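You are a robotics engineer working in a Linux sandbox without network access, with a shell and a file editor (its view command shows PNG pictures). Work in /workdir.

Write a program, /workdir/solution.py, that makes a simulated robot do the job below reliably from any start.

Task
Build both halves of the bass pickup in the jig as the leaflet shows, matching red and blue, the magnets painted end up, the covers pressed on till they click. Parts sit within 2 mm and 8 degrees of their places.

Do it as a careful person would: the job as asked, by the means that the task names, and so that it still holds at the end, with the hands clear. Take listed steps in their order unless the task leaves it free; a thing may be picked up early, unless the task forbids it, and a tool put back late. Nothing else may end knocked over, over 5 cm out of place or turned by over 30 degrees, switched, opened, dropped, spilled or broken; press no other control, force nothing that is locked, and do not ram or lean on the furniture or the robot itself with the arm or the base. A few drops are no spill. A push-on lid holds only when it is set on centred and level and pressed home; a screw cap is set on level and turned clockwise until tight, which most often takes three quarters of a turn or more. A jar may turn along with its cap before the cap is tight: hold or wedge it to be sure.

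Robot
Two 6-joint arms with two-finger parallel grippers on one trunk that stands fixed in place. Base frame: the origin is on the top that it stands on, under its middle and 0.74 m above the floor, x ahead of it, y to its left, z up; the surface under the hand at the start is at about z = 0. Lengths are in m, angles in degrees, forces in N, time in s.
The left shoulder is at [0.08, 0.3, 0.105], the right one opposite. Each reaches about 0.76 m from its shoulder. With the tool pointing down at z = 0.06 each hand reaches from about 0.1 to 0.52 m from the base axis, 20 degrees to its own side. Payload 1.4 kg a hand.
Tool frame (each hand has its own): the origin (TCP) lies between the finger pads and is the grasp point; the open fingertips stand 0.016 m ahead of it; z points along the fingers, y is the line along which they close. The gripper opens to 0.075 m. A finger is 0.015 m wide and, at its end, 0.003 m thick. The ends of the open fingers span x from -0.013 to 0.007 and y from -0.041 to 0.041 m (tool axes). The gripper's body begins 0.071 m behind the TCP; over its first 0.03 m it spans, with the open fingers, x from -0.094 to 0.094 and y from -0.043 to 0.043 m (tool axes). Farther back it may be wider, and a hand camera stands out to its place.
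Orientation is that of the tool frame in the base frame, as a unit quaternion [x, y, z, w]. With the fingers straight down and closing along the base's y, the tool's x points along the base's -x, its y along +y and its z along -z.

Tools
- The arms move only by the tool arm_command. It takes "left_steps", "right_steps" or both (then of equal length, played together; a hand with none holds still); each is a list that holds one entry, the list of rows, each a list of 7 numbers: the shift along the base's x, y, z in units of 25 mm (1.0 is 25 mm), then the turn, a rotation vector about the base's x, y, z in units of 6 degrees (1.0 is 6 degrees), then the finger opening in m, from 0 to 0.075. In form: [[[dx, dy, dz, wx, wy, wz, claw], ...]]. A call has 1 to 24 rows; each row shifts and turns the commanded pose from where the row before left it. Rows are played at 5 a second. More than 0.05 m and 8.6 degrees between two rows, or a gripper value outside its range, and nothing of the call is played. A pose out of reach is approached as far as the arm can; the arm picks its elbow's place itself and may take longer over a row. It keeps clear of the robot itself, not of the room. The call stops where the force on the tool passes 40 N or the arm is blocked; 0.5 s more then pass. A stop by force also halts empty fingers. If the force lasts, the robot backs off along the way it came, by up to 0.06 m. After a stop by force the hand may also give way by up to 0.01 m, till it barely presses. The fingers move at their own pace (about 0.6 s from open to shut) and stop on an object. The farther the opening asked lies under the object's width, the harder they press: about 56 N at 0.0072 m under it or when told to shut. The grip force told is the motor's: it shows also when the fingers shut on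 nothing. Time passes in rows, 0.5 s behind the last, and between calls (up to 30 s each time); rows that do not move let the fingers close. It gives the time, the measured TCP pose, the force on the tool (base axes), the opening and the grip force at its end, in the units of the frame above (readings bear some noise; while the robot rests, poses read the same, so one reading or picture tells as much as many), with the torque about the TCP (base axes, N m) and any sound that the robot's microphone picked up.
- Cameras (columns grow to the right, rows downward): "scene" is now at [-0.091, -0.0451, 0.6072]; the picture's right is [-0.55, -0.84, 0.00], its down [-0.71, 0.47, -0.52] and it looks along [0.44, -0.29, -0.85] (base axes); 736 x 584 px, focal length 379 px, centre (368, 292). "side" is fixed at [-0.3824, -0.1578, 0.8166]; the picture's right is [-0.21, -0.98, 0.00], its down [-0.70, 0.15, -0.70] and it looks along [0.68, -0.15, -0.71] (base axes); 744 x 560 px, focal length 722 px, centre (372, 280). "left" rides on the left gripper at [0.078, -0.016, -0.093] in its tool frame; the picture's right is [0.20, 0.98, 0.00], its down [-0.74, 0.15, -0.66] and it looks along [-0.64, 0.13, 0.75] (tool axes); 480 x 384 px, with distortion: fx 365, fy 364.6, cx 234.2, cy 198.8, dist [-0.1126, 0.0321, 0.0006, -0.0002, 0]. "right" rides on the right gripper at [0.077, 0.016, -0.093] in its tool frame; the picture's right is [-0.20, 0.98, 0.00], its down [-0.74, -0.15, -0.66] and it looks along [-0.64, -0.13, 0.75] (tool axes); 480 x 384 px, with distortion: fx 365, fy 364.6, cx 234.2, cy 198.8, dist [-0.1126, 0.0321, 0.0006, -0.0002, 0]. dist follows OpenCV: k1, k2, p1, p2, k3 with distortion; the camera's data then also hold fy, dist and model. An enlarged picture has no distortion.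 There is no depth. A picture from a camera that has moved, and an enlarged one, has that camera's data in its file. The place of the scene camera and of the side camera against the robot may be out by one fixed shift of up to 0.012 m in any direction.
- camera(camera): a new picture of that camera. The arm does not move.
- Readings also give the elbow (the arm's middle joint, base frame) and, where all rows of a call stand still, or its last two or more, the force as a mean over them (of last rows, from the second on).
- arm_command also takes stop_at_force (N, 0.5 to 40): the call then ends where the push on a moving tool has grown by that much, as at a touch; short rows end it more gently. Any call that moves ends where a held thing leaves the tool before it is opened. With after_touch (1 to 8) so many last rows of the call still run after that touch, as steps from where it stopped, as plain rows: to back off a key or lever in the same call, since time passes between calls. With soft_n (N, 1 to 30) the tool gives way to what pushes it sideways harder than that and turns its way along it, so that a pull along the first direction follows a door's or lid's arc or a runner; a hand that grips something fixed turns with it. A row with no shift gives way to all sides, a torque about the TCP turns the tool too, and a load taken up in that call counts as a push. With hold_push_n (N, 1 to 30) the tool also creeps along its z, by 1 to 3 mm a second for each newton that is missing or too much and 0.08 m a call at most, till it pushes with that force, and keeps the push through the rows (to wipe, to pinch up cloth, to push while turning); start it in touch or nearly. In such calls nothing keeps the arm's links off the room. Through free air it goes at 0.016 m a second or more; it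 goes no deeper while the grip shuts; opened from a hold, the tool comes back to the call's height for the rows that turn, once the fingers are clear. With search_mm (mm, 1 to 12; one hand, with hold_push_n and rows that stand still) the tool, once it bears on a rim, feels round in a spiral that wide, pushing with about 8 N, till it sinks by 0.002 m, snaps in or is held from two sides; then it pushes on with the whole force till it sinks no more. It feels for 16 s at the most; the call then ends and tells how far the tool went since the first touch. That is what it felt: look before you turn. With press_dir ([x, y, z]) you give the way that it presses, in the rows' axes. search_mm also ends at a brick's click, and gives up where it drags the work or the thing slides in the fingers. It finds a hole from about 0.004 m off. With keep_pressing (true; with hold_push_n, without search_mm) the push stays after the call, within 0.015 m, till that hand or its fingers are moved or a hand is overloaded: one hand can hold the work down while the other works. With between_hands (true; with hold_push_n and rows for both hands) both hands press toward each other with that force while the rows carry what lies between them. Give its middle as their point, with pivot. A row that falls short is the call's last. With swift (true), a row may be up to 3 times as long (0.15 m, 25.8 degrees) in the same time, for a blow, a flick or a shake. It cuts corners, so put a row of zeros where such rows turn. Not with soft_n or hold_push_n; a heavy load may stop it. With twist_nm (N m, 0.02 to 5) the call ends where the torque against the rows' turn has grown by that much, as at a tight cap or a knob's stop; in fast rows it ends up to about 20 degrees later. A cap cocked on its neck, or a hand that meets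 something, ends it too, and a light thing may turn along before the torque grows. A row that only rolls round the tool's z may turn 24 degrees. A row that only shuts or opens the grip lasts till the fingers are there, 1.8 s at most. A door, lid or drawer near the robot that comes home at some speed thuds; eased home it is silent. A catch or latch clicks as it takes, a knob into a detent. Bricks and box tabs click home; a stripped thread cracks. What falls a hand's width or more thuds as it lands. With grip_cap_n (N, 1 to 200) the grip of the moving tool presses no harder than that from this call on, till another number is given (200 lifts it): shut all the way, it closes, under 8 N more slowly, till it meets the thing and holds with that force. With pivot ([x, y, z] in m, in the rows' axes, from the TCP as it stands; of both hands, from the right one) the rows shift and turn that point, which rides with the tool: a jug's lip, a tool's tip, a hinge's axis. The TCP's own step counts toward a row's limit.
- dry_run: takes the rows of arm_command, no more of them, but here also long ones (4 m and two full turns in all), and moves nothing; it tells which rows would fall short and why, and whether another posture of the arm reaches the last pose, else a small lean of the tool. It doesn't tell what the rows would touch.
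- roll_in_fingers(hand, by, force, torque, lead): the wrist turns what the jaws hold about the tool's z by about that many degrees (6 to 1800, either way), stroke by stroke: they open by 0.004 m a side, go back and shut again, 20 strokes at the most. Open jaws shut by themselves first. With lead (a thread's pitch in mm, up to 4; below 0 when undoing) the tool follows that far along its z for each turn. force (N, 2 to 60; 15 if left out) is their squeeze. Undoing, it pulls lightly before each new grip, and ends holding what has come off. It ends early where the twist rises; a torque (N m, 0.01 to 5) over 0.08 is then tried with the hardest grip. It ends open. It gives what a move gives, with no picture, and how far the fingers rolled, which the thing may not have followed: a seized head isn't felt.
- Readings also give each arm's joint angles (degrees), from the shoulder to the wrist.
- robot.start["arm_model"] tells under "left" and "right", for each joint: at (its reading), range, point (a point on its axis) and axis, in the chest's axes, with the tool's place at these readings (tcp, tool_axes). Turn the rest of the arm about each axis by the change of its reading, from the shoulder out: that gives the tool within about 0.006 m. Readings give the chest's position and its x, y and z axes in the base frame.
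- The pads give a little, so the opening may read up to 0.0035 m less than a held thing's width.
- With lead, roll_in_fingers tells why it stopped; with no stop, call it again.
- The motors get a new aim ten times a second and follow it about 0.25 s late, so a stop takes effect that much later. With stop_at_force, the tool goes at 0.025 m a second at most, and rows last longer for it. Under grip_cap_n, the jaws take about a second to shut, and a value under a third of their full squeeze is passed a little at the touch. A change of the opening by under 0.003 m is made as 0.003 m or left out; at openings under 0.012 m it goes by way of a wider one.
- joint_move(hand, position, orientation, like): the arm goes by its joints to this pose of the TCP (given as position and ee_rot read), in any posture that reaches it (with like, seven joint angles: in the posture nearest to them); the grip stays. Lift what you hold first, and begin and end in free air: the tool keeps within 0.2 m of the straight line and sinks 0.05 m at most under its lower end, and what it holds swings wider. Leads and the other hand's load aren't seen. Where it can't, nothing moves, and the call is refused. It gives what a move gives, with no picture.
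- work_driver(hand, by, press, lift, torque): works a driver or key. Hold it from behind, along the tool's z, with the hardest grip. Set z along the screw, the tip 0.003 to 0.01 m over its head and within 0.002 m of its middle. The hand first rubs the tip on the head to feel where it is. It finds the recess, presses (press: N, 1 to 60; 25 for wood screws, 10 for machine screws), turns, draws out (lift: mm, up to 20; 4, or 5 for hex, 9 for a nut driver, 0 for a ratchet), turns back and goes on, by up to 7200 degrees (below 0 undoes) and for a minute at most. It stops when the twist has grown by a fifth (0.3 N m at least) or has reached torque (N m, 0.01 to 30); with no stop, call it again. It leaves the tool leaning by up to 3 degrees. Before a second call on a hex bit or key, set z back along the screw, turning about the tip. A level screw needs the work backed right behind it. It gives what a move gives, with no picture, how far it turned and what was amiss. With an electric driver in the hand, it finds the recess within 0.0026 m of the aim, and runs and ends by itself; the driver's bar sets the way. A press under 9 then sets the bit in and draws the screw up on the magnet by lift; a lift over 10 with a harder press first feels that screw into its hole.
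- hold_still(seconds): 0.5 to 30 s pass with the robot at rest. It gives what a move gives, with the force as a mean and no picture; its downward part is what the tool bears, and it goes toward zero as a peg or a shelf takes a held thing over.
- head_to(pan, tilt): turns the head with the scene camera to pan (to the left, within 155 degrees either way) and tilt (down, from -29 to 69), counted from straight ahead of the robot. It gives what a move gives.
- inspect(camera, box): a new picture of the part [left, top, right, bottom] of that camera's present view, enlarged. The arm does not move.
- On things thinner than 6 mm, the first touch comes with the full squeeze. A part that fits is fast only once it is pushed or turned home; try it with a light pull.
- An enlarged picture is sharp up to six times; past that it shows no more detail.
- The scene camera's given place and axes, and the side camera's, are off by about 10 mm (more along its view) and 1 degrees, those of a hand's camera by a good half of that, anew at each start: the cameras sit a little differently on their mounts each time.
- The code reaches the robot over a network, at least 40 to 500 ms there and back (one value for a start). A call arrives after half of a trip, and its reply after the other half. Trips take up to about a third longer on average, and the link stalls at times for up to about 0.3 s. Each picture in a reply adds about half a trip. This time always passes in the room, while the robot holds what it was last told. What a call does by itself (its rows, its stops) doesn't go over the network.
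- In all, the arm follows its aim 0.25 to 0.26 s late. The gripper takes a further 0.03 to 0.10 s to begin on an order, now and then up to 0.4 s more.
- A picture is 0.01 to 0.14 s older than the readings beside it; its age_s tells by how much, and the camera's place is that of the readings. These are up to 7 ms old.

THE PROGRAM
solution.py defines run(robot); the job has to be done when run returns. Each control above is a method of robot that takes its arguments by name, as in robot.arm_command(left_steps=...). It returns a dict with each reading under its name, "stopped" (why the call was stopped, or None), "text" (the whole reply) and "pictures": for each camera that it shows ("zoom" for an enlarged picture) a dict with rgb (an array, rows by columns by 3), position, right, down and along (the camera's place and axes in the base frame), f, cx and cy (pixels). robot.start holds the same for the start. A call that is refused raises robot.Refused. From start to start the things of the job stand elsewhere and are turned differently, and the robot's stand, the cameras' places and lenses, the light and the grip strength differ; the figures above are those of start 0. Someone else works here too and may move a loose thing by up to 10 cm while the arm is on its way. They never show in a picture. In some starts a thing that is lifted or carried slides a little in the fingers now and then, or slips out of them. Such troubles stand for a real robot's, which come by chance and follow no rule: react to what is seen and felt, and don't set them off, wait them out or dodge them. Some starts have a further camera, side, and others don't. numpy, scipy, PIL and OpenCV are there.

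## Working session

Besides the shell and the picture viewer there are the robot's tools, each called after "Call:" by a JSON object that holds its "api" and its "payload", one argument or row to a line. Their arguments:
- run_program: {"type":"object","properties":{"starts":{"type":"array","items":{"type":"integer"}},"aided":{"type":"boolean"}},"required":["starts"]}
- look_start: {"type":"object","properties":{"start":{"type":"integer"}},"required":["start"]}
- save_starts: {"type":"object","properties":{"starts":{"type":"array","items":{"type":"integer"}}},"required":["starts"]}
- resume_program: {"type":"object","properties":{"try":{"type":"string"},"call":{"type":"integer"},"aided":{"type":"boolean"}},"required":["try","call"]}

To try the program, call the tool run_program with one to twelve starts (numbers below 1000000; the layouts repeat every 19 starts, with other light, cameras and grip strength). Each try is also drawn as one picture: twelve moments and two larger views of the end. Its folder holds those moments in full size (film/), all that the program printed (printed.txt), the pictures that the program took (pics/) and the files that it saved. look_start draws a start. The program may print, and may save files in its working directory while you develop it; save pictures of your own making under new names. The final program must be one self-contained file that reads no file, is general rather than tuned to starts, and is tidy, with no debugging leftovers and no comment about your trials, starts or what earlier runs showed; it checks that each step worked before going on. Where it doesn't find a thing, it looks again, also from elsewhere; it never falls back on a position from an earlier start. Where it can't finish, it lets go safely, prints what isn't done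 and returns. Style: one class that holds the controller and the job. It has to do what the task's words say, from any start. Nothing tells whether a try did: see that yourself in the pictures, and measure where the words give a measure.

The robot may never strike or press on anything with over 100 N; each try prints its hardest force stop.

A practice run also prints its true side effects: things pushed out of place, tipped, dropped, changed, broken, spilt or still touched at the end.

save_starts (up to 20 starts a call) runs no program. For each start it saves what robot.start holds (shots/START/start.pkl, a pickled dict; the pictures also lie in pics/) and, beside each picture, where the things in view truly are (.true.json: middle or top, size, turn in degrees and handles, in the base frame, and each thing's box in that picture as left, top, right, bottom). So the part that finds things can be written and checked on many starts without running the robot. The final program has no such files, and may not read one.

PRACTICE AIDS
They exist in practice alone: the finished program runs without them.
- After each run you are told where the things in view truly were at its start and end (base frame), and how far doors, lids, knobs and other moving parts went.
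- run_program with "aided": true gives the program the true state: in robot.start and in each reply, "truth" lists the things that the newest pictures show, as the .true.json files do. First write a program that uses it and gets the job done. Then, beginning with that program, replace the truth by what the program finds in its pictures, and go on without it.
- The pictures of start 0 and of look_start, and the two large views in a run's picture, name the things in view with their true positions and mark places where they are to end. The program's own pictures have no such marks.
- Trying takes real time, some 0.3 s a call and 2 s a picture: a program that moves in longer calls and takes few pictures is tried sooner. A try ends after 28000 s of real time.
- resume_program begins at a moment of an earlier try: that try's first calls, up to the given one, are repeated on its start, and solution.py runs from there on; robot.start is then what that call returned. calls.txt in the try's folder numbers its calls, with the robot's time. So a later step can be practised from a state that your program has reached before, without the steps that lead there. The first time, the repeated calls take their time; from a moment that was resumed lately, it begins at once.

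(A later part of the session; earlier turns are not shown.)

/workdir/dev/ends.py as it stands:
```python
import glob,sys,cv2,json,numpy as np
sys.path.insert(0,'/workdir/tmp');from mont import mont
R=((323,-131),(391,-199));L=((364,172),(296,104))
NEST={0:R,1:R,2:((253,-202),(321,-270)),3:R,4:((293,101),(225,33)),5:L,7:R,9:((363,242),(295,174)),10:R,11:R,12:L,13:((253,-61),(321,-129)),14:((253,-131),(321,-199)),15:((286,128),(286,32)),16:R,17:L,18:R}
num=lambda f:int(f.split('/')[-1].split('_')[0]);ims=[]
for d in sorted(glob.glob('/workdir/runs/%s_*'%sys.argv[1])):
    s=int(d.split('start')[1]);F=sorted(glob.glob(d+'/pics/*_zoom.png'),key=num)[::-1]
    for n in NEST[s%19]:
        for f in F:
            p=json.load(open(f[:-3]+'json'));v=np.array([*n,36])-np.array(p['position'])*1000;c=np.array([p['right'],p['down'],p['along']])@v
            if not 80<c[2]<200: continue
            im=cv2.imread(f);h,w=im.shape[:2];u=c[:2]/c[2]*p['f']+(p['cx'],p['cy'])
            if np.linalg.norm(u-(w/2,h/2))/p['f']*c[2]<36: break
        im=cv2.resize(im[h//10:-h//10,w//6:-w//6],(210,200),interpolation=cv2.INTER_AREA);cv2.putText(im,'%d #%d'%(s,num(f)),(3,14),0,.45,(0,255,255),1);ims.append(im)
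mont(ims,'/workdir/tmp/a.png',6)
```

Call:
{"api": "run_program", "payload": {
  "starts": [986,969,987,978],
  "aided": true
}}

```text
start 986: the program ran to its end; ended at 750 s after 541 calls; force stops 0; side effects: none; picture: runs/044_start986/film.png
truly, at the start (base frame, m): base plate middle [0.543, 0.326, 0.004], turned 32.0 degrees; red coil middle [0.379, 0.39, 0.007], turned -39.0 degrees; red magnet middle [0.568, 0.271, 0.009], turned -75.0 degrees; red magnet middle [0.505, 0.124, 0.009], turned 54.0 degrees; red magnet middle [0.419, 0.13, 0.009], turned 101.0 degrees; base plate middle [0.164, -0.089, 0.004], turned -94.0 degrees; blue coil middle [0.082, 0.08, 0.007], turned 166.0 degrees; blue magnet middle [0.221, 0.055, 0.009], turned -37.0 degrees; blue magnet middle [0.164, 0.19, 0.015], turned -129.0 degrees; blue magnet middle [0.142, 0.164, 0.015], turned -129.0 degrees; blue magnet middle [0.04, -0.102, 0.009], turned 64.0 degrees; pickup cover middle [0.497, 0.182, 0.006], turned -147.0 degrees; pickup cover middle [0.37, 0.012, 0.006], turned -110.0 degrees; magnet holder middle [0.45, 0.32, 0.006], turned -135.0 degrees; pickup leaflet middle [0.509, -0.094, 0.133], turned -129.0 degrees; magnet holder middle [0.153, 0.177, 0.006], turned -129.0 degrees
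truly, at the end (base frame, m): base plate middle [0.363, 0.171, 0.022], turned 45.0 degrees; red magnet middle [0.359, 0.167, 0.03], turned -28.0 degrees; red magnet middle [0.367, 0.176, 0.03], turned -90.0 degrees; red magnet middle [0.375, 0.184, 0.03], turned 150.0 degrees; base plate middle [0.295, 0.103, 0.022], turned 45.0 degrees; blue coil middle [0.296, 0.104, 0.028], turned -135.0 degrees; blue magnet middle [0.308, 0.116, 0.03], turned 6.0 degrees; blue magnet middle [0.3, 0.108, 0.03], turned 101.0 degrees; blue magnet middle [0.292, 0.099, 0.03], turned 112.0 degrees; blue magnet middle [0.284, 0.091, 0.03], turned -69.0 degrees; pickup cover middle [0.363, 0.171, 0.032], turned -134.0 degrees; pickup cover middle [0.295, 0.103, 0.032], turned 45.0 degrees; magnet holder middle [0.153, 0.177, 0.006], turned -129.0 degrees; magnet holder middle [0.45, 0.32, 0.006], turned -135.0 degrees; pickup leaflet middle [0.509, -0.094, 0.133], turned -129.0 degrees

start 969: the program ran to its end; ended at 785 s after 580 calls; force stops 0; side effects: none; picture: runs/044_start969/film.png
truly, at the start (base frame, m): base plate middle [0.421, -0.049, 0.004], turned 35.0 degrees; red coil middle [0.226, -0.214, 0.007], turned -162.0 degrees; red magnet middle [0.162, -0.035, 0.009], turned 161.0 degrees; red magnet middle [0.101, -0.073, 0.015], turned -45.0 degrees; red magnet middle [0.192, -0.154, 0.009], turned -77.0 degrees; red magnet middle [0.231, -0.085, 0.009], turned 158.0 degrees; base plate middle [0.436, -0.515, 0.004], turned 118.0 degrees; blue coil middle [0.463, -0.119, 0.007], turned -75.0 degrees; blue magnet middle [0.481, -0.275, 0.009], turned -99.0 degrees; blue magnet middle [0.348, -0.292, 0.009], turned -130.0 degrees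; blue magnet middle [0.621, -0.275, 0.009], turned 18.0 degrees; blue magnet middle [0.564, -0.418, 0.009], turned -43.0 degrees; pickup cover middle [0.298, -0.003, 0.006], turned -119.0 degrees; pickup cover middle [0.567, -0.178, 0.006], turned 9.0 degrees; magnet holder middle [0.479, -0.349, 0.006], turned -45.0 degrees; pickup leaflet middle [0.571, 0.041, 0.133], turned -44.0 degrees
truly, at the end (base frame, m): base plate middle [0.323, -0.131, 0.022], turned -45.0 degrees; red coil middle [0.323, -0.131, 0.028], turned 135.0 degrees; red magnet middle [0.327, -0.135, 0.03], turned 119.0 degrees; red magnet middle [0.335, -0.143, 0.03], turned -90.0 degrees; red magnet middle [0.319, -0.127, 0.03], turned 60.0 degrees; red magnet middle [0.31, -0.119, 0.03], turned 118.0 degrees; base plate middle [0.391, -0.2, 0.022], turned 135.0 degrees; blue coil middle [0.391, -0.2, 0.028], turned -45.0 degrees; blue magnet middle [0.386, -0.196, 0.03], turned -149.0 degrees; blue magnet middle [0.379, -0.187, 0.03], turned 180.0 degrees; blue magnet middle [0.394, -0.204, 0.03], turned -30.0 degrees; blue magnet middle [0.403, -0.212, 0.03], turned -89.0 degrees; pickup cover middle [0.323, -0.131, 0.032], turned 134.0 degrees; pickup cover middle [0.391, -0.2, 0.032], turned -44.0 degrees; magnet holder middle [0.479, -0.349, 0.006], turned -45.0 degrees; magnet holder middle [0.113, -0.085, 0.006], turned -46.0 degrees

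start 987: the program ran to its end; ended at 929 s after 596 calls; force stops 0; side effects: none; picture: runs/044_start987/film.png
truly, at the start (base frame, m): base plate middle [0.194, -0.205, 0.004], turned 112.0 degrees; red coil middle [0.346, -0.264, 0.007], turned 152.0 degrees; red magnet middle [0.103, 0.007, 0.009], turned -139.0 degrees; red magnet middle [0.194, 0.013, 0.015], turned -33.0 degrees; red magnet middle [0.222, -0.006, 0.015], turned -33.0 degrees; red magnet middle [0.272, -0.072, 0.009], turned -106.0 degrees; base plate middle [0.523, -0.166, 0.004], turned 31.0 degrees; blue coil middle [0.616, -0.261, 0.007], turned -57.0 degrees; blue magnet middle [0.446, -0.226, 0.009], turned -162.0 degrees; blue magnet middle [0.446, -0.404, 0.015], turned -23.0 degrees; blue magnet middle [0.72, -0.285, 0.009], turned -98.0 degrees; blue magnet middle [0.601, -0.306, 0.009], turned -24.0 degrees; pickup cover middle [0.455, -0.104, 0.006], turned 113.0 degrees; pickup cover middle [0.357, -0.013, 0.006], turned -16.0 degrees; magnet holder middle [0.462, -0.411, 0.006], turned -23.0 degrees; magnet holder middle [0.208, 0.004, 0.006], turned -33.0 degrees
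truly, at the end (base frame, m): base plate middle [0.324, -0.131, 0.022], turned -45.0 degrees; red coil middle [0.323, -0.131, 0.028], turned 135.0 degrees; red magnet middle [0.335, -0.144, 0.03], turned 179.0 degrees; red magnet middle [0.327, -0.136, 0.03], turned -90.0 degrees; red magnet middle [0.319, -0.127, 0.03], turned -90.0 degrees; red magnet middle [0.311, -0.119, 0.03], turned -150.0 degrees; base plate middle [0.391, -0.199, 0.022], turned -45.0 degrees; blue coil middle [0.391, -0.2, 0.028], turned -45.0 degrees; blue magnet middle [0.379, -0.187, 0.03], turned -30.0 degrees; blue magnet middle [0.387, -0.195, 0.03], turned 122.0 degrees; blue magnet middle [0.403, -0.212, 0.03], turned -151.0 degrees; blue magnet middle [0.395, -0.204, 0.03], turned -60.0 degrees; pickup cover middle [0.391, -0.199, 0.032], turned 135.0 degrees; pickup cover middle [0.324, -0.131, 0.032], turned -45.0 degrees; magnet holder middle [0.461, -0.41, 0.006], turned -23.0 degrees

start 978: the program ran to its end; ended at 892 s after 663 calls; force stops 0; side effects: pu cover blue is still touched; picture: runs/044_start978/film.png
truly, at the start (base frame, m): base plate middle [0.343, 0.091, 0.004], turned 150.0 degrees; red coil middle [0.474, 0.229, 0.007], turned 39.0 degrees; red magnet middle [0.499, 0.319, 0.009], turned -69.0 degrees; red magnet middle [0.566, 0.345, 0.009], turned 80.0 degrees; red magnet middle [0.429, 0.373, 0.015], turned -136.0 degrees; red magnet middle [0.257, 0.387, 0.009], turned -151.0 degrees; base plate middle [0.236, 0.059, 0.004], turned -127.0 degrees; blue coil middle [0.437, 0.138, 0.007], turned -160.0 degrees; blue magnet middle [0.23, 0.239, 0.009], turned -154.0 degrees; blue magnet middle [0.239, 0.053, 0.012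], turned 98.0 degrees; blue magnet middle [0.108, 0.188, 0.015], turned -119.0 degrees; blue magnet middle [0.05, 0.085, 0.009], turned 170.0 degrees; pickup cover middle [0.293, 0.486, 0.006], turned -147.0 degrees; pickup cover middle [0.263, -0.013, 0.006], turned -175.0 degrees; magnet holder middle [0.441, 0.385, 0.006], turned -136.0 degrees; pickup leaflet middle [0.554, 0.029, 0.133], turned -132.0 degrees
truly, at the end (base frame, m): base plate middle [0.363, 0.242, 0.022], turned -135.0 degrees; red coil middle [0.362, 0.242, 0.028], turned 45.0 degrees; red magnet middle [0.366, 0.246, 0.03], turned -30.0 degrees; red magnet middle [0.35, 0.229, 0.03], turned 119.0 degrees; red magnet middle [0.374, 0.254, 0.03], turned -92.0 degrees; red magnet middle [0.358, 0.238, 0.03], turned -111.0 degrees; base plate middle [0.295, 0.174, 0.022], turned 45.0 degrees; blue coil middle [0.296, 0.174, 0.028], turned -135.0 degrees; blue magnet middle [0.308, 0.187, 0.03], turned 56.0 degrees; blue magnet middle [0.292, 0.17, 0.03], turned -30.0 degrees; blue magnet middle [0.3, 0.179, 0.03], turned 111.0 degrees; blue magnet middle [0.284, 0.162, 0.03], turned 34.0 degrees; pickup cover middle [0.363, 0.242, 0.032], turned -134.0 degrees; pickup cover middle [0.328, 0.145, 0.059], turned -135.0 degrees; magnet holder middle [0.117, 0.203, 0.006], turned -119.0 degrees; pickup leaflet middle [0.554, 0.029, 0.133], turned -132.0 degrees
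```

```bash
cd /workdir && cat src/[a-z]_*.py > solution.py; for d in runs/044_*; do echo "== $d"; grep "Setback" $d/printed.txt | cut -c1-90; awk '/INSTALL cover/{f=1} f' $d/printed.txt | grep "INSTALL\|PAST\|heard\|END\|Error" | cut -c1-110 | head -20; done
```

```text
== runs/044_start969
399/549 INSTALL cover red
435/599   PAST 0.77 0.25 0.65 [-0.1 -0.2  0.   0.   0.  -0.6] true [323, -131, 21, 21] 134.0 0
456/623   PAST 0.75 0.86 [-0.4  0.2  0.   0.   0.  -0.5] true [323, -131, 21, 21] 134.0 0
504/681 TEXT heard: snap
506/684 INSTALL cover blue
549/741   PAST 0.78 1.00 [0.2 0.4 0.  0.  0.  0.4] true [391, -199, 21, 21] -45.0 0
577/776 TEXT heard: snap
580/785 END built 14 real 1353 cpu 97
== runs/044_start978
Setback: the magnet is not where it was
Setback: there is no sure way to take the magnet
567/760 INSTALL cover red
600/809   PAST 0.79 0.16 1.00 [-0.1  0.6  0.   0.   0.   0.1] true [363, 242, 21, 21] 45.0 0
626/840 TEXT heard: snap
628/845 INSTALL cover blue
    if time.time()-T0>LIMIT: raise RuntimeError('dev time limit')
RuntimeError: dev time limit
663/892 END built 13 real 1501 cpu 121
== runs/044_start986
412/571 INSTALL cover red
452/627   PAST 0.84 0.20 0.97 [0.6 0.2 0.  0.  0.  0. ] true [363, 171, 21, 21] 46.0 0
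474/654 TEXT heard: snap
476/658 INSTALL cover blue
515/715   PAST 0.81 0.92 [0.8 0.8 0.  0.  0.  0.5] true [296, 104, 21, 21] -135.0 0
538/742 TEXT heard: snap
541/750 END built 14 real 1227 cpu 74
== runs/044_start987
461/736 INSTALL cover red
494/784   PAST 0.72 0.22 0.85 [-0.5  0.4  0.   0.   0.  -0.5] true [324, -130, 21, 21] 135.0 0
516/814 TEXT heard: snap
518/818 INSTALL cover blue
553/868   PAST 0.77 0.23 0.90 [-0.2 -0.   0.   0.   0.   0. ] true [392, -198, 21, 21] -45.0 0
568/887   PAST 0.78 1.00 [-0.1  0.4  0.   0.   0.  -0. ] true [392, -198, 21, 21] -45.0 0
593/920 TEXT heard: snap
596/929 END built 14 real 1501 cpu 117
```

```bash
cd /workdir && cat src/[a-z]_*.py > solution.py && python3 -c "import solution" && cp solution.py tmp/solution_045.py && cp -r src src_045; grep -n -i "truth\|pickle\|open(\|debug\|trial\|TODO\|print(" solution.py | cut -c1-140; head -24 solution.py
```

```text
1834:                print(f"Setback: {setback}")
1922:            print(f"Not done, because {failure}. Still to go in: {', '.join(missing)}.")
1928:            print("The hands could not be taken clear.")
"""Builds both halves of the split bass pickup in its jig.

Lengths are in millimetres and angles in radians, except at the calls to the robot.
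Poses are 4x4 matrices. A part's frame lies in the middle of its underside, x along its length.
"""
import heapq
import re
from contextlib import suppress
from itertools import islice, product
from types import SimpleNamespace

import cv2
import numpy as np
from scipy.optimize import least_squares
from scipy.spatial import ConvexHull
from scipy.spatial.transform import Rotation

DEG = np.pi / 180
LEVER = np.array([1, 1, 1, 200, 200, 200])      # weighs turns against shifts
inv = np.linalg.inv
norm = np.linalg.norm


# ---------------------------------------------------------------- geometry
```

Call:
{"api": "run_program", "payload": {
  "starts": [1938,1939,1940,1941,1943,1945,1947,1948,1950,1952,1955,1956],
  "aided": false
}}

```text
start 1938: the program ran to its end; ended at 885 s after 509 calls; force stops 0; side effects: none; picture: runs/045_start1938/film.png
truly, at the start (base frame, m): base plate middle [0.421, -0.049, 0.004], turned 35.0 degrees; red coil middle [0.226, -0.214, 0.007], turned -162.0 degrees; red magnet middle [0.162, -0.035, 0.009], turned 161.0 degrees; red magnet middle [0.101, -0.073, 0.015], turned -45.0 degrees; red magnet middle [0.192, -0.154, 0.009], turned -77.0 degrees; red magnet middle [0.231, -0.085, 0.009], turned 158.0 degrees; base plate middle [0.436, -0.515, 0.004], turned 118.0 degrees; blue coil middle [0.463, -0.119, 0.007], turned -75.0 degrees; blue magnet middle [0.481, -0.275, 0.009], turned -99.0 degrees; blue magnet middle [0.348, -0.292, 0.009], turned -130.0 degrees; blue magnet middle [0.621, -0.275, 0.009], turned 18.0 degrees; blue magnet middle [0.564, -0.418, 0.009], turned -43.0 degrees; pickup cover middle [0.298, -0.003, 0.006], turned -119.0 degrees; pickup cover middle [0.567, -0.178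, 0.006], turned 9.0 degrees; magnet holder middle [0.479, -0.349, 0.006], turned -45.0 degrees; pickup leaflet middle [0.571, 0.041, 0.133], turned -44.0 degrees
truly, at the end (base frame, m): base plate middle [0.324, -0.131, 0.022], turned -45.0 degrees; red coil middle [0.325, -0.132, 0.028], turned 135.0 degrees; red magnet middle [0.329, -0.136, 0.03], turned 120.0 degrees; red magnet middle [0.337, -0.144, 0.03], turned -90.0 degrees; red magnet middle [0.321, -0.128, 0.03], turned -120.0 degrees; red magnet middle [0.313, -0.119, 0.03], turned 117.0 degrees; base plate middle [0.392, -0.199, 0.022], turned 135.0 degrees; blue coil middle [0.391, -0.2, 0.028], turned -45.0 degrees; blue magnet middle [0.387, -0.196, 0.03], turned -152.0 degrees; blue magnet middle [0.379, -0.187, 0.03], turned 180.0 degrees; blue magnet middle [0.395, -0.203, 0.03], turned -30.0 degrees; blue magnet middle [0.403, -0.212, 0.03], turned -91.0 degrees; pickup cover middle [0.324, -0.131, 0.032], turned 135.0 degrees; pickup cover middle [0.392, -0.199, 0.032], turned -45.0 degrees; magnet holder middle [0.479, -0.349, 0.006], turned -45.0 degrees; magnet holder middle [0.113, -0.085, 0.006], turned -45.0 degrees

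start 1939: the program ran to its end; ended at 707 s after 355 calls; force stops 0; side effects: none; picture: runs/045_start1939/film.png
truly, at the start (base frame, m): base plate middle [0.217, 0.123, 0.004], turned -44.0 degrees; red coil middle [0.249, -0.009, 0.007], turned 46.0 degrees; red magnet middle [0.149, 0.067, 0.009], turned -138.0 degrees; red magnet middle [0.19, 0.002, 0.009], turned 83.0 degrees; red magnet middle [0.306, -0.048, 0.009], turned -127.0 degrees; red magnet middle [0.437, -0.12, 0.009], turned -111.0 degrees; base plate middle [0.351, -0.012, 0.004], turned 42.0 degrees; blue coil middle [0.723, -0.222, 0.007], turned -165.0 degrees; blue magnet middle [0.451, -0.157, 0.009], turned -50.0 degrees; blue magnet middle [0.471, -0.39, 0.015], turned -19.0 degrees; blue magnet middle [0.503, -0.401, 0.015], turned -19.0 degrees; blue magnet middle [0.601, -0.345, 0.009], turned 167.0 degrees; pickup cover middle [0.194, -0.209, 0.006], turned -98.0 degrees; pickup cover middle [0.546, -0.274, 0.006], turned 105.0 degrees; magnet holder middle [0.487, -0.396, 0.006], turned -19.0 degrees; pickup leaflet middle [0.565, 0.063, 0.133], turned -47.0 degrees
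truly, at the end (base frame, m): base plate middle [0.392, -0.2, 0.022], turned 135.0 degrees; red coil middle [0.281, -0.068, 0.012], turned 44.0 degrees; red magnet middle [0.149, 0.067, 0.009], turned -138.0 degrees; red magnet middle [0.19, 0.002, 0.009], turned 83.0 degrees; red magnet middle [0.319, -0.022, 0.004], turned -148.0 degrees; red magnet middle [0.437, -0.12, 0.009], turned -111.0 degrees; base plate middle [0.324, -0.132, 0.022], turned -45.0 degrees; blue coil middle [0.723, -0.222, 0.007], turned -165.0 degrees; blue magnet middle [0.451, -0.157, 0.009], turned -50.0 degrees; blue magnet middle [0.471, -0.39, 0.015], turned -19.0 degrees; blue magnet middle [0.503, -0.401, 0.015], turned -19.0 degrees; blue magnet middle [0.601, -0.345, 0.009], turned 167.0 degrees; pickup cover middle [0.194, -0.209, 0.006], turned -98.0 degrees; pickup cover middle [0.546, -0.274, 0.006], turned 105.0 degrees; magnet holder middle [0.487, -0.396, 0.006], turned -19.0 degrees; magnet holder middle [0.175, -0.045, 0.006], turned -45.0 degrees
Setback: the right arm stopped: stopped in row 12 (right hand): the held thing left the tool; the commanded pose is now the measured one
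Setback: the coil is not where it was
Not done, because the part is nowhere to be seen. Still to go in: 2 coil(s), 8 magnet(s), 2 cover(s).

start 1940: the program ran to its end; ended at 893 s after 533 calls; force stops 0; side effects: none; picture: runs/045_start1940/film.png
truly, at the start (base frame, m): base plate middle [0.236, -0.354, 0.004], turned 60.0 degrees; red coil middle [0.41, -0.23, 0.007], turned -46.0 degrees; red magnet middle [0.105, -0.032, 0.009], turned -127.0 degrees; red magnet middle [0.191, 0.045, 0.009], turned -122.0 degrees; red magnet middle [0.221, -0.13, 0.009], turned -176.0 degrees; red magnet middle [0.335, -0.098, 0.009], turned 123.0 degrees; base plate middle [0.363, -0.434, 0.004], turned 86.0 degrees; blue coil middle [0.523, -0.532, 0.007], turned -123.0 degrees; blue magnet middle [0.397, -0.271, 0.009], turned -13.0 degrees; blue magnet middle [0.421, -0.363, 0.015], turned -22.0 degrees; blue magnet middle [0.547, -0.423, 0.009], turned 99.0 degrees; blue magnet middle [0.597, -0.485, 0.009], turned -87.0 degrees; pickup cover middle [0.171, -0.069, 0.006], turned -3.0 degrees; pickup cover middle [0.483, -0.286, 0.006], turned 32.0 degrees; pickup leaflet middle [0.477, -0.042, 0.133], turned -45.0 degrees; magnet holder middle [0.436, -0.369, 0.006], turned -22.0 degrees
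truly, at the end (base frame, m): base plate middle [0.253, -0.202, 0.022], turned -45.0 degrees; red coil middle [0.253, -0.202, 0.028], turned -45.0 degrees; red magnet middle [0.256, -0.206, 0.03], turned 179.0 degrees; red magnet middle [0.264, -0.214, 0.03], turned -178.0 degrees; red magnet middle [0.24, -0.19, 0.03], turned 143.0 degrees; red magnet middle [0.248, -0.198, 0.03], turned -92.0 degrees; base plate middle [0.321, -0.27, 0.022], turned 135.0 degrees; blue coil middle [0.321, -0.27, 0.028], turned 136.0 degrees; blue magnet middle [0.308, -0.257, 0.03], turned -60.0 degrees; blue magnet middle [0.316, -0.266, 0.03], turned -66.0 degrees; blue magnet middle [0.324, -0.274, 0.03], turned 67.0 degrees; blue magnet middle [0.333, -0.282, 0.03], turned -131.0 degrees; pickup cover middle [0.253, -0.202, 0.032], turned -45.0 degrees; pickup cover middle [0.321, -0.27, 0.032], turned -44.0 degrees; magnet holder middle [0.436, -0.369, 0.006], turned -22.0 degrees; pickup leaflet middle [0.477, -0.042, 0.133], turned -45.0 degrees
Setback: the plate is not in its place
Setback: the magnet is not where it was

start 1941: the program ran to its end; ended at 766 s after 526 calls; force stops 0; side effects: none; picture: runs/045_start1941/film.png
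truly, at the start (base frame, m): base plate middle [0.396, -0.047, 0.004], turned 120.0 degrees; red coil middle [0.151, -0.162, 0.007], turned -30.0 degrees; red magnet middle [0.283, 0.073, 0.009], turned -166.0 degrees; red magnet middle [0.154, -0.04, 0.015], turned -42.0 degrees; red magnet middle [0.231, -0.031, 0.009], turned -52.0 degrees; red magnet middle [0.321, -0.025, 0.009], turned -50.0 degrees; base plate middle [0.616, -0.362, 0.004], turned 106.0 degrees; blue coil middle [0.51, -0.195, 0.007], turned 25.0 degrees; blue magnet middle [0.447, -0.129, 0.009], turned 136.0 degrees; blue magnet middle [0.463, -0.243, 0.009], turned -10.0 degrees; blue magnet middle [0.415, -0.419, 0.009], turned 86.0 degrees; blue magnet middle [0.485, -0.287, 0.009], turned 149.0 degrees; pickup cover middle [0.249, -0.219, 0.006], turned 82.0 degrees; pickup cover middle [0.296, -0.295, 0.006], turned -22.0 degrees; magnet holder middle [0.479, -0.349, 0.006], turned -45.0 degrees; pickup leaflet middle [0.629, -0.033, 0.133], turned -53.0 degrees
truly, at the end (base frame, m): base plate middle [0.323, -0.131, 0.022], turned 135.0 degrees; red coil middle [0.323, -0.132, 0.028], turned -45.0 degrees; red magnet middle [0.335, -0.144, 0.03], turned 149.0 degrees; red magnet middle [0.327, -0.136, 0.03], turned -91.0 degrees; red magnet middle [0.319, -0.128, 0.03], turned -89.0 degrees; red magnet middle [0.311, -0.12, 0.03], turned -96.0 degrees; base plate middle [0.391, -0.199, 0.022], turned 135.0 degrees; blue coil middle [0.391, -0.199, 0.028], turned -45.0 degrees; blue magnet middle [0.379, -0.187, 0.03], turned -91.0 degrees; blue magnet middle [0.387, -0.195, 0.03], turned 120.0 degrees; blue magnet middle [0.403, -0.211, 0.03], turned 29.0 degrees; blue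 magnet middle [0.395, -0.203, 0.03], turned 104.0 degrees; pickup cover middle [0.323, -0.131, 0.032], turned -46.0 degrees; pickup cover middle [0.391, -0.199, 0.032], turned -45.0 degrees; magnet holder middle [0.479, -0.349, 0.006], turned -45.0 degrees; magnet holder middle [0.166, -0.052, 0.006], turned -42.0 degrees

start 1943: the program ran to its end; ended at 750 s after 494 calls; force stops 0; side effects: none; picture: runs/045_start1943/film.png
truly, at the start (base frame, m): base plate middle [0.307, -0.011, 0.004], turned 131.0 degrees; red coil middle [0.273, 0.243, 0.007], turned 87.0 degrees; red magnet middle [0.431, 0.386, 0.009], turned -127.0 degrees; red magnet middle [0.509, 0.249, 0.009], turned -152.0 degrees; red magnet middle [0.463, 0.221, 0.009], turned -73.0 degrees; red magnet middle [0.255, 0.059, 0.009], turned 151.0 degrees; base plate middle [0.214, 0.176, 0.004], turned 2.0 degrees; blue coil middle [0.102, 0.114, 0.007], turned 78.0 degrees; blue magnet middle [0.26, 0.019, 0.009], turned -21.0 degrees; blue magnet middle [0.162, -0.05, 0.015], turned -119.0 degrees; blue magnet middle [0.146, -0.08, 0.015], turned -119.0 degrees; blue magnet middle [0.049, 0.069, 0.009], turned 54.0 degrees; pickup cover middle [0.433, 0.116, 0.006], turned -177.0 degrees; pickup cover middle [0.24, -0.129, 0.006], turned -58.0 degrees; magnet holder middle [0.45, 0.32, 0.006], turned -135.0 degrees; magnet holder middle [0.154, -0.065, 0.006], turned -119.0 degrees
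truly, at the end (base frame, m): base plate middle [0.295, 0.104, 0.022], turned -135.0 degrees; red coil middle [0.364, 0.172, 0.028], turned -135.0 degrees; red magnet middle [0.352, 0.16, 0.03], turned -90.0 degrees; red magnet middle [0.368, 0.176, 0.03], turned -107.0 degrees; red magnet middle [0.376, 0.184, 0.03], turned 152.0 degrees; red magnet middle [0.36, 0.167, 0.03], turned 0.0 degrees; base plate middle [0.363, 0.171, 0.022], turned 45.0 degrees; blue coil middle [0.296, 0.104, 0.028], turned -135.0 degrees; blue magnet middle [0.308, 0.116, 0.03], turned 29.0 degrees; blue magnet middle [0.3, 0.108, 0.03], turned -76.0 degrees; blue magnet middle [0.292, 0.1, 0.03], turned -75.0 degrees; blue magnet middle [0.284, 0.092, 0.03], turned -80.0 degrees; pickup cover middle [0.363, 0.171, 0.032], turned -135.0 degrees; pickup cover middle [0.295, 0.104, 0.032], turned 45.0 degrees; magnet holder middle [0.45, 0.32, 0.006], turned -135.0 degrees; magnet holder middle [0.154, -0.065, 0.006], turned -119.0 degrees

start 1945: the program ran to its end; ended at 1007 s after 621 calls; force stops 0; side effects: none; picture: runs/045_start1945/film.png
truly, at the start (base frame, m): base plate middle [0.235, 0.176, 0.004], turned -132.0 degrees; red coil middle [0.379, -0.005, 0.007], turned 15.0 degrees; red magnet middle [0.094, 0.094, 0.009], turned -2.0 degrees; red magnet middle [0.146, -0.028, 0.015], turned -32.0 degrees; red magnet middle [0.175, -0.046, 0.015], turned -32.0 degrees; red magnet middle [0.417, -0.061, 0.009], turned -169.0 degrees; base plate middle [0.478, -0.095, 0.004], turned -19.0 degrees; blue coil middle [0.248, -0.26, 0.007], turned -140.0 degrees; blue magnet middle [0.384, -0.273, 0.009], turned 31.0 degrees; blue magnet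 middle [0.434, -0.354, 0.015], turned -57.0 degrees; blue magnet middle [0.627, -0.335, 0.009], turned 15.0 degrees; blue magnet middle [0.61, -0.402, 0.009], turned -133.0 degrees; pickup cover middle [0.22, -0.189, 0.006], turned -122.0 degrees; pickup cover middle [0.562, -0.19, 0.006], turned 169.0 degrees; magnet holder middle [0.443, -0.368, 0.006], turned -57.0 degrees; pickup leaflet middle [0.559, 0.079, 0.133], turned -49.0 degrees
truly, at the end (base frame, m): base plate middle [0.392, -0.2, 0.022], turned 135.0 degrees; red coil middle [0.323, -0.131, 0.028], turned -46.0 degrees; red magnet middle [0.335, -0.144, 0.03], turned -48.0 degrees; red magnet middle [0.327, -0.135, 0.03], turned -78.0 degrees; red magnet middle [0.319, -0.127, 0.03], turned -91.0 degrees; red magnet middle [0.311, -0.119, 0.03], turned -31.0 degrees; base plate middle [0.323, -0.131, 0.022], turned -45.0 degrees; blue coil middle [0.391, -0.2, 0.028], turned 135.0 degrees; blue magnet middle [0.379, -0.187, 0.03], turned -179.0 degrees; blue magnet middle [0.387, -0.196, 0.03], turned 80.0 degrees; blue magnet middle [0.395, -0.204, 0.03], turned -31.0 degrees; blue magnet middle [0.403, -0.212, 0.03], turned 179.0 degrees; pickup cover middle [0.323, -0.131, 0.032], turned 135.0 degrees; pickup cover middle [0.392, -0.2, 0.032], turned 135.0 degrees; magnet holder middle [0.443, -0.368, 0.006], turned -57.0 degrees
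Setback: the plate is not where it was
Setback: the right arm stopped: stopped in row 5 (right hand): the held thing left the tool; the commanded pose is now the measured one
Setback: the magnet is not where it was

start 1947: the program ran to its end; ended at 888 s after 608 calls; force stops 0; side effects: none; picture: runs/045_start1947/film.png
truly, at the start (base frame, m): base plate middle [0.343, 0.091, 0.004], turned 150.0 degrees; red coil middle [0.474, 0.229, 0.007], turned 39.0 degrees; red magnet middle [0.499, 0.319, 0.009], turned -69.0 degrees; red magnet middle [0.566, 0.345, 0.009], turned 80.0 degrees; red magnet middle [0.429, 0.373, 0.015], turned -136.0 degrees; red magnet middle [0.257, 0.387, 0.009], turned -151.0 degrees; base plate middle [0.236, 0.059, 0.004], turned -127.0 degrees; blue coil middle [0.437, 0.138, 0.007], turned -160.0 degrees; blue magnet middle [0.23, 0.239, 0.009], turned -154.0 degrees; blue magnet middle [0.239, 0.053, 0.012], turned 98.0 degrees; blue magnet middle [0.108, 0.188, 0.015], turned -119.0 degrees; blue magnet middle [0.05, 0.085, 0.009], turned 170.0 degrees; pickup cover middle [0.293, 0.486, 0.006], turned -147.0 degrees; pickup cover middle [0.263, -0.013, 0.006], turned -175.0 degrees; magnet holder middle [0.441, 0.385, 0.006], turned -136.0 degrees; pickup leaflet middle [0.554, 0.03, 0.133], turned -132.0 degrees
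truly, at the end (base frame, m): base plate middle [0.363, 0.242, 0.022], turned -135.0 degrees; red coil middle [0.363, 0.242, 0.028], turned 45.0 degrees; red magnet middle [0.366, 0.246, 0.03], turned -31.0 degrees; red magnet middle [0.351, 0.23, 0.03], turned 120.0 degrees; red magnet middle [0.374, 0.254, 0.03], turned -91.0 degrees; red magnet middle [0.359, 0.238, 0.03], turned -107.0 degrees; base plate middle [0.296, 0.174, 0.022], turned 45.0 degrees; blue coil middle [0.296, 0.174, 0.028], turned -134.0 degrees; blue magnet middle [0.308, 0.187, 0.03], turned 70.0 degrees; blue magnet middle [0.292, 0.17, 0.03], turned 151.0 degrees; blue magnet middle [0.3, 0.178, 0.03], turned -74.0 degrees; blue magnet middle [0.284, 0.162, 0.03], turned 30.0 degrees; pickup cover middle [0.363, 0.242, 0.032], turned -135.0 degrees; pickup cover middle [0.296, 0.174, 0.032], turned 46.0 degrees; magnet holder middle [0.116, 0.201, 0.006], turned -119.0 degrees; magnet holder middle [0.441, 0.385, 0.006], turned -136.0 degrees
Setback: the cover is not where it was

start 1948: the program ran to its end; ended at 838 s after 512 calls; force stops 0; side effects: none; picture: runs/045_start1948/film.png
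truly, at the start (base frame, m): base plate middle [0.409, -0.072, 0.004], turned 33.0 degrees; red coil middle [0.348, -0.016, 0.007], turned -122.0 degrees; red magnet middle [0.075, -0.079, 0.009], turned 3.0 degrees; red magnet middle [0.317, 0.083, 0.009], turned -72.0 degrees; red magnet middle [0.212, -0.035, 0.015], turned -13.0 degrees; red magnet middle [0.425, -0.004, 0.009], turned 105.0 degrees; base plate middle [0.518, -0.311, 0.004], turned -54.0 degrees; blue coil middle [0.497, -0.179, 0.007], turned 20.0 degrees; blue magnet middle [0.417, -0.284, 0.009], turned 49.0 degrees; blue magnet middle [0.517, -0.3, 0.012], turned 9.0 degrees; blue magnet middle [0.525, -0.221, 0.009], turned -66.0 degrees; blue magnet middle [0.585, -0.447, 0.009], turned -105.0 degrees; pickup cover middle [0.229, -0.165, 0.006], turned 71.0 degrees; pickup cover middle [0.465, -0.13, 0.006], turned 44.0 degrees; magnet holder middle [0.479, -0.349, 0.006], turned -45.0 degrees; pickup leaflet middle [0.58, 0.015, 0.133], turned -45.0 degrees
truly, at the end (base frame, m): base plate middle [0.323, -0.131, 0.022], turned -45.0 degrees; red coil middle [0.323, -0.131, 0.028], turned 135.0 degrees; red magnet middle [0.335, -0.143, 0.03], turned -35.0 degrees; red magnet middle [0.327, -0.135, 0.03], turned 60.0 degrees; red magnet middle [0.311, -0.119, 0.03], turned -60.0 degrees; red magnet middle [0.319, -0.127, 0.03], turned -120.0 degrees; base plate middle [0.392, -0.199, 0.022], turned -45.0 degrees; blue coil middle [0.393, -0.199, 0.028], turned -45.0 degrees; blue magnet middle [0.38, -0.187, 0.03], turned -176.0 degrees; blue magnet middle [0.397, -0.204, 0.03], turned -41.0 degrees; blue magnet middle [0.389, -0.195, 0.03], turned -111.0 degrees; blue magnet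 middle [0.405, -0.212, 0.03], turned -149.0 degrees; pickup cover middle [0.323, -0.131, 0.032], turned -44.0 degrees; pickup cover middle [0.392, -0.199, 0.032], turned -45.0 degrees; magnet holder middle [0.479, -0.349, 0.006], turned -45.0 degrees

start 1950: the program ran to its end; ended at 727 s after 527 calls; force stops 0; side effects: none; picture: runs/045_start1950/film.png
truly, at the start (base frame, m): base plate middle [0.532, 0.334, 0.004], turned 148.0 degrees; red coil middle [0.55, 0.195, 0.007], turned -25.0 degrees; red magnet middle [0.491, 0.45, 0.009], turned 128.0 degrees; red magnet middle [0.338, 0.39, 0.015], turned -133.0 degrees; red magnet middle [0.417, 0.275, 0.009], turned 45.0 degrees; red magnet middle [0.477, 0.185, 0.009], turned 147.0 degrees; base plate middle [0.063, 0.125, 0.004], turned -98.0 degrees; blue coil middle [0.039, -0.132, 0.007], turned 106.0 degrees; blue magnet middle [0.342, 0.058, 0.009], turned 131.0 degrees; blue magnet middle [0.201, 0.012, 0.015], turned -170.0 degrees; blue magnet middle [0.085, -0.022, 0.009], turned 150.0 degrees; blue magnet middle [0.096, 0.041, 0.009], turned -81.0 degrees; pickup cover middle [0.394, 0.014, 0.006], turned 134.0 degrees; pickup cover middle [0.295, -0.038, 0.006], turned 128.0 degrees; magnet holder middle [0.326, 0.378, 0.006], turned -133.0 degrees; magnet holder middle [0.185, 0.009, 0.006], turned -170.0 degrees
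truly, at the end (base frame, m): base plate middle [0.363, 0.171, 0.022], turned -135.0 degrees; red coil middle [0.363, 0.172, 0.028], turned 45.0 degrees; red magnet middle [0.351, 0.16, 0.03], turned 1.0 degrees; red magnet middle [0.376, 0.184, 0.03], turned -90.0 degrees; red magnet middle [0.367, 0.176, 0.03], turned 11.0 degrees; base plate middle [0.295, 0.103, 0.022], turned 45.0 degrees; blue coil middle [0.295, 0.104, 0.028], turned -135.0 degrees; blue magnet middle [0.308, 0.117, 0.03], turned -180.0 degrees; blue magnet middle [0.3, 0.108, 0.03], turned -122.0 degrees; blue magnet middle [0.284, 0.092, 0.03], turned 13.0 degrees; blue magnet middle [0.291, 0.1, 0.03], turned -40.0 degrees; pickup cover middle [0.363, 0.171, 0.032], turned -135.0 degrees; pickup cover middle [0.295, 0.103, 0.032], turned -135.0 degrees; magnet holder middle [0.326, 0.378, 0.006], turned -133.0 degrees
Setback: the plate is not in its place

start 1952: the program ran to its end; ended at 970 s after 636 calls; force stops 0; side effects: none; picture: runs/045_start1952/film.png
truly, at the start (base frame, m): base plate middle [0.071, 0.087, 0.004], turned 125.0 degrees; red coil middle [0.068, -0.157, 0.007], turned 140.0 degrees; red magnet middle [0.132, -0.05, 0.009], turned -40.0 degrees; red magnet middle [0.211, -0.05, 0.009], turned -115.0 degrees; red magnet middle [0.109, -0.098, 0.015], turned -51.0 degrees; red magnet middle [0.161, -0.011, 0.009], turned 11.0 degrees; base plate middle [0.182, -0.223, 0.004], turned 121.0 degrees; blue coil middle [0.4, -0.318, 0.007], turned 48.0 degrees; blue magnet middle [0.339, -0.085, 0.009], turned -123.0 degrees; blue magnet middle [0.295, -0.398, 0.015], turned -66.0 degrees; blue magnet middle [0.309, -0.429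, 0.015], turned -66.0 degrees; blue magnet middle [0.451, -0.289, 0.009], turned 76.0 degrees; pickup cover middle [0.264, 0.05, 0.006], turned -151.0 degrees; pickup cover middle [0.394, -0.128, 0.006], turned -120.0 degrees; magnet holder middle [0.302, -0.413, 0.006], turned -66.0 degrees; pickup leaflet middle [0.531, 0.012, 0.133], turned -48.0 degrees
truly, at the end (base frame, m): base plate middle [0.321, -0.199, 0.022], turned -45.0 degrees; red coil middle [0.253, -0.131, 0.028], turned -46.0 degrees; red magnet middle [0.249, -0.126, 0.03], turned -90.0 degrees; red magnet middle [0.241, -0.119, 0.03], turned -160.0 degrees; red magnet middle [0.257, -0.135, 0.03], turned -95.0 degrees; red magnet middle [0.265, -0.143, 0.03], turned -31.0 degrees; base plate middle [0.253, -0.131, 0.022], turned -45.0 degrees; blue coil middle [0.32, -0.199, 0.028], turned -45.0 degrees; blue magnet middle [0.308, -0.187, 0.03], turned -174.0 degrees; blue magnet middle [0.324, -0.203, 0.03], turned 66.0 degrees; blue magnet middle [0.332, -0.211, 0.03], turned -124.0 degrees; blue magnet middle [0.315, -0.195, 0.03], turned 28.0 degrees; pickup cover middle [0.321, -0.199, 0.032], turned 135.0 degrees; pickup cover middle [0.253, -0.131, 0.032], turned 134.0 degrees; magnet holder middle [0.302, -0.413, 0.006], turned -67.0 degrees; magnet holder middle [0.098, -0.085, 0.006], turned -52.0 degrees
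Setback: the plate is not in its place
Setback: the right arm stopped: stopped in row 9 (right hand): the held thing left the tool; the commanded pose is now the measured one

start 1955: the program ran to its end; ended at 746 s after 524 calls; force stops 0; side effects: none; picture: runs/045_start1955/film.png
truly, at the start (base frame, m): base plate middle [0.543, 0.326, 0.004], turned 32.0 degrees; red coil middle [0.379, 0.39, 0.007], turned -39.0 degrees; red magnet middle [0.568, 0.271, 0.009], turned -75.0 degrees; red magnet middle [0.505, 0.124, 0.009], turned 54.0 degrees; red magnet middle [0.419, 0.13, 0.009], turned 101.0 degrees; base plate middle [0.164, -0.089, 0.004], turned -94.0 degrees; blue coil middle [0.082, 0.08, 0.007], turned 166.0 degrees; blue magnet middle [0.221, 0.055, 0.009], turned -37.0 degrees; blue magnet middle [0.164, 0.19, 0.015], turned -129.0 degrees; blue magnet middle [0.142, 0.164, 0.015], turned -129.0 degrees; blue magnet middle [0.04, -0.102, 0.009], turned 64.0 degrees; pickup cover middle [0.497, 0.182, 0.006], turned -147.0 degrees; pickup cover middle [0.37, 0.012, 0.006], turned -110.0 degrees; magnet holder middle [0.45, 0.32, 0.006], turned -135.0 degrees; pickup leaflet middle [0.509, -0.094, 0.133], turned -129.0 degrees; magnet holder middle [0.153, 0.177, 0.006], turned -129.0 degrees
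truly, at the end (base frame, m): base plate middle [0.363, 0.171, 0.022], turned 45.0 degrees; red coil middle [0.363, 0.172, 0.028], turned 45.0 degrees; red magnet middle [0.359, 0.168, 0.03], turned -30.0 degrees; red magnet middle [0.367, 0.176, 0.03], turned -91.0 degrees; red magnet middle [0.375, 0.184, 0.03], turned 150.0 degrees; base plate middle [0.295, 0.104, 0.022], turned 45.0 degrees; blue coil middle [0.295, 0.104, 0.028], turned -135.0 degrees; blue magnet middle [0.308, 0.117, 0.03], turned 3.0 degrees; blue magnet middle [0.3, 0.109, 0.03], turned -94.0 degrees; blue magnet middle [0.291, 0.101, 0.03], turned 89.0 degrees; blue magnet middle [0.283, 0.092, 0.03], turned -70.0 degrees; pickup cover middle [0.363, 0.171, 0.032], turned -135.0 degrees; pickup cover middle [0.295, 0.104, 0.032], turned 46.0 degrees; magnet holder middle [0.153, 0.177, 0.006], turned -129.0 degrees; magnet holder middle [0.45, 0.32, 0.006], turned -135.0 degrees; pickup leaflet middle [0.509, -0.094, 0.133], turned -129.0 degrees

start 1956: the program ran to its end; ended at 911 s after 551 calls; force stops 0; side effects: none; picture: runs/045_start1956/film.png
truly, at the start (base frame, m): base plate middle [0.194, -0.205, 0.004], turned 112.0 degrees; red coil middle [0.346, -0.264, 0.007], turned 152.0 degrees; red magnet middle [0.103, 0.007, 0.009], turned -139.0 degrees; red magnet middle [0.194, 0.013, 0.015], turned -33.0 degrees; red magnet middle [0.222, -0.006, 0.015], turned -33.0 degrees; red magnet middle [0.272, -0.072, 0.009], turned -106.0 degrees; base plate middle [0.523, -0.166, 0.004], turned 31.0 degrees; blue coil middle [0.616, -0.261, 0.007], turned -57.0 degrees; blue magnet middle [0.446, -0.226, 0.009], turned -162.0 degrees;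 blue magnet middle [0.446, -0.404, 0.015], turned -23.0 degrees; blue magnet middle [0.72, -0.285, 0.009], turned -98.0 degrees; blue magnet middle [0.601, -0.306, 0.009], turned -24.0 degrees; pickup cover middle [0.455, -0.104, 0.006], turned 113.0 degrees; pickup cover middle [0.357, -0.013, 0.006], turned -16.0 degrees; magnet holder middle [0.462, -0.411, 0.006], turned -23.0 degrees; magnet holder middle [0.208, 0.004, 0.006], turned -33.0 degrees
truly, at the end (base frame, m): base plate middle [0.323, -0.131, 0.022], turned -45.0 degrees; red coil middle [0.323, -0.131, 0.028], turned 135.0 degrees; red magnet middle [0.335, -0.144, 0.03], turned 176.0 degrees; red magnet middle [0.327, -0.136, 0.03], turned -91.0 degrees; red magnet middle [0.319, -0.127, 0.03], turned -90.0 degrees; red magnet middle [0.31, -0.119, 0.03], turned -149.0 degrees; base plate middle [0.391, -0.199, 0.022], turned -45.0 degrees; blue coil middle [0.391, -0.199, 0.028], turned 135.0 degrees; blue magnet middle [0.394, -0.203, 0.03], turned -31.0 degrees; blue magnet middle [0.378, -0.187, 0.03], turned -60.0 degrees; blue magnet middle [0.403, -0.211, 0.03], turned -161.0 degrees; blue magnet middle [0.386, -0.195, 0.03], turned -68.0 degrees; pickup cover middle [0.391, -0.199, 0.032], turned 134.0 degrees; pickup cover middle [0.323, -0.131, 0.032], turned -45.0 degrees; magnet holder middle [0.462, -0.411, 0.006], turned -23.0 degrees
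Setback: the magnet is not where it was
```

```bash
cd /workdir; python3 dev/ends.py 045; cp tmp/a.png tmp/b.png; grep -n "left the tool" -A14 runs/045_start1939/calls.txt | cut -c1-110 | head -30; ls runs/045_start1939/pics | grep png | tr '\n' ' ' | sed 's/.png//g' | cut -c300-1500
```

```text
zoom 067_zoom 069_zoom 073_zoom 077_zoom 080_zoom 086_right 087_zoom 090_zoom 105_zoom 106_zoom 111_zoom 114_zoom 118_zoom 122_right 123_zoom 126_zoom 140_right 141_zoom 143_zoom 146_right 147_zoom 149_zoom 152_scene 153_zoom 154_zoom 155_zoom 156_zoom 157_zoom 158_zoom 159_zoom 160_zoom 161_zoom 162_zoom 163_zoom 164_zoom 165_zoom 166_zoom 167_zoom 168_zoom 171_side 172_zoom 173_zoom 174_zoom 175_zoom 177_scene 178_zoom 179_zoom 180_zoom 181_zoom 182_zoom 183_zoom 184_zoom 185_zoom 186_zoom 187_zoom 188_zoom 189_zoom 190_zoom 191_zoom 192_zoom 193_zoom 196_scene 197_zoom 198_zoom 199_zoom 200_zoom 201_zoom 202_zoom 203_zoom 204_zoom 205_zoom 206_zoom 207_zoom 208_zoom 209_zoom 210_zoom 211_zoom 212_zoom 216_left 217_left 220_left 223_left 227_left 230_left 234_left 237_left 242_right 243_zoom 249_right 250_zoom 252_zoom 255_right 256_zoom 257_zoom 261_scene 262_zoom 263_zoom 264_zoom 265_zoom 266_zoom 267_zoom 268_zoom 269_zoom 270_zoom 271_zoom 272_zoom 273_zoom 274_zoom 275_zoom 276_zoom 277_zoom 280_side 281_zoom 282_zoom 283_zoom 284_zoom 286_scene 287_zoom 288_zoom 289_zoom 290_zoom 291_zoom 292_zoom 293_zoom 294_zoom 295_zoom 296_zoom 297_zoom 298_zoom 299_zoom 300_zoom 301_z
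```

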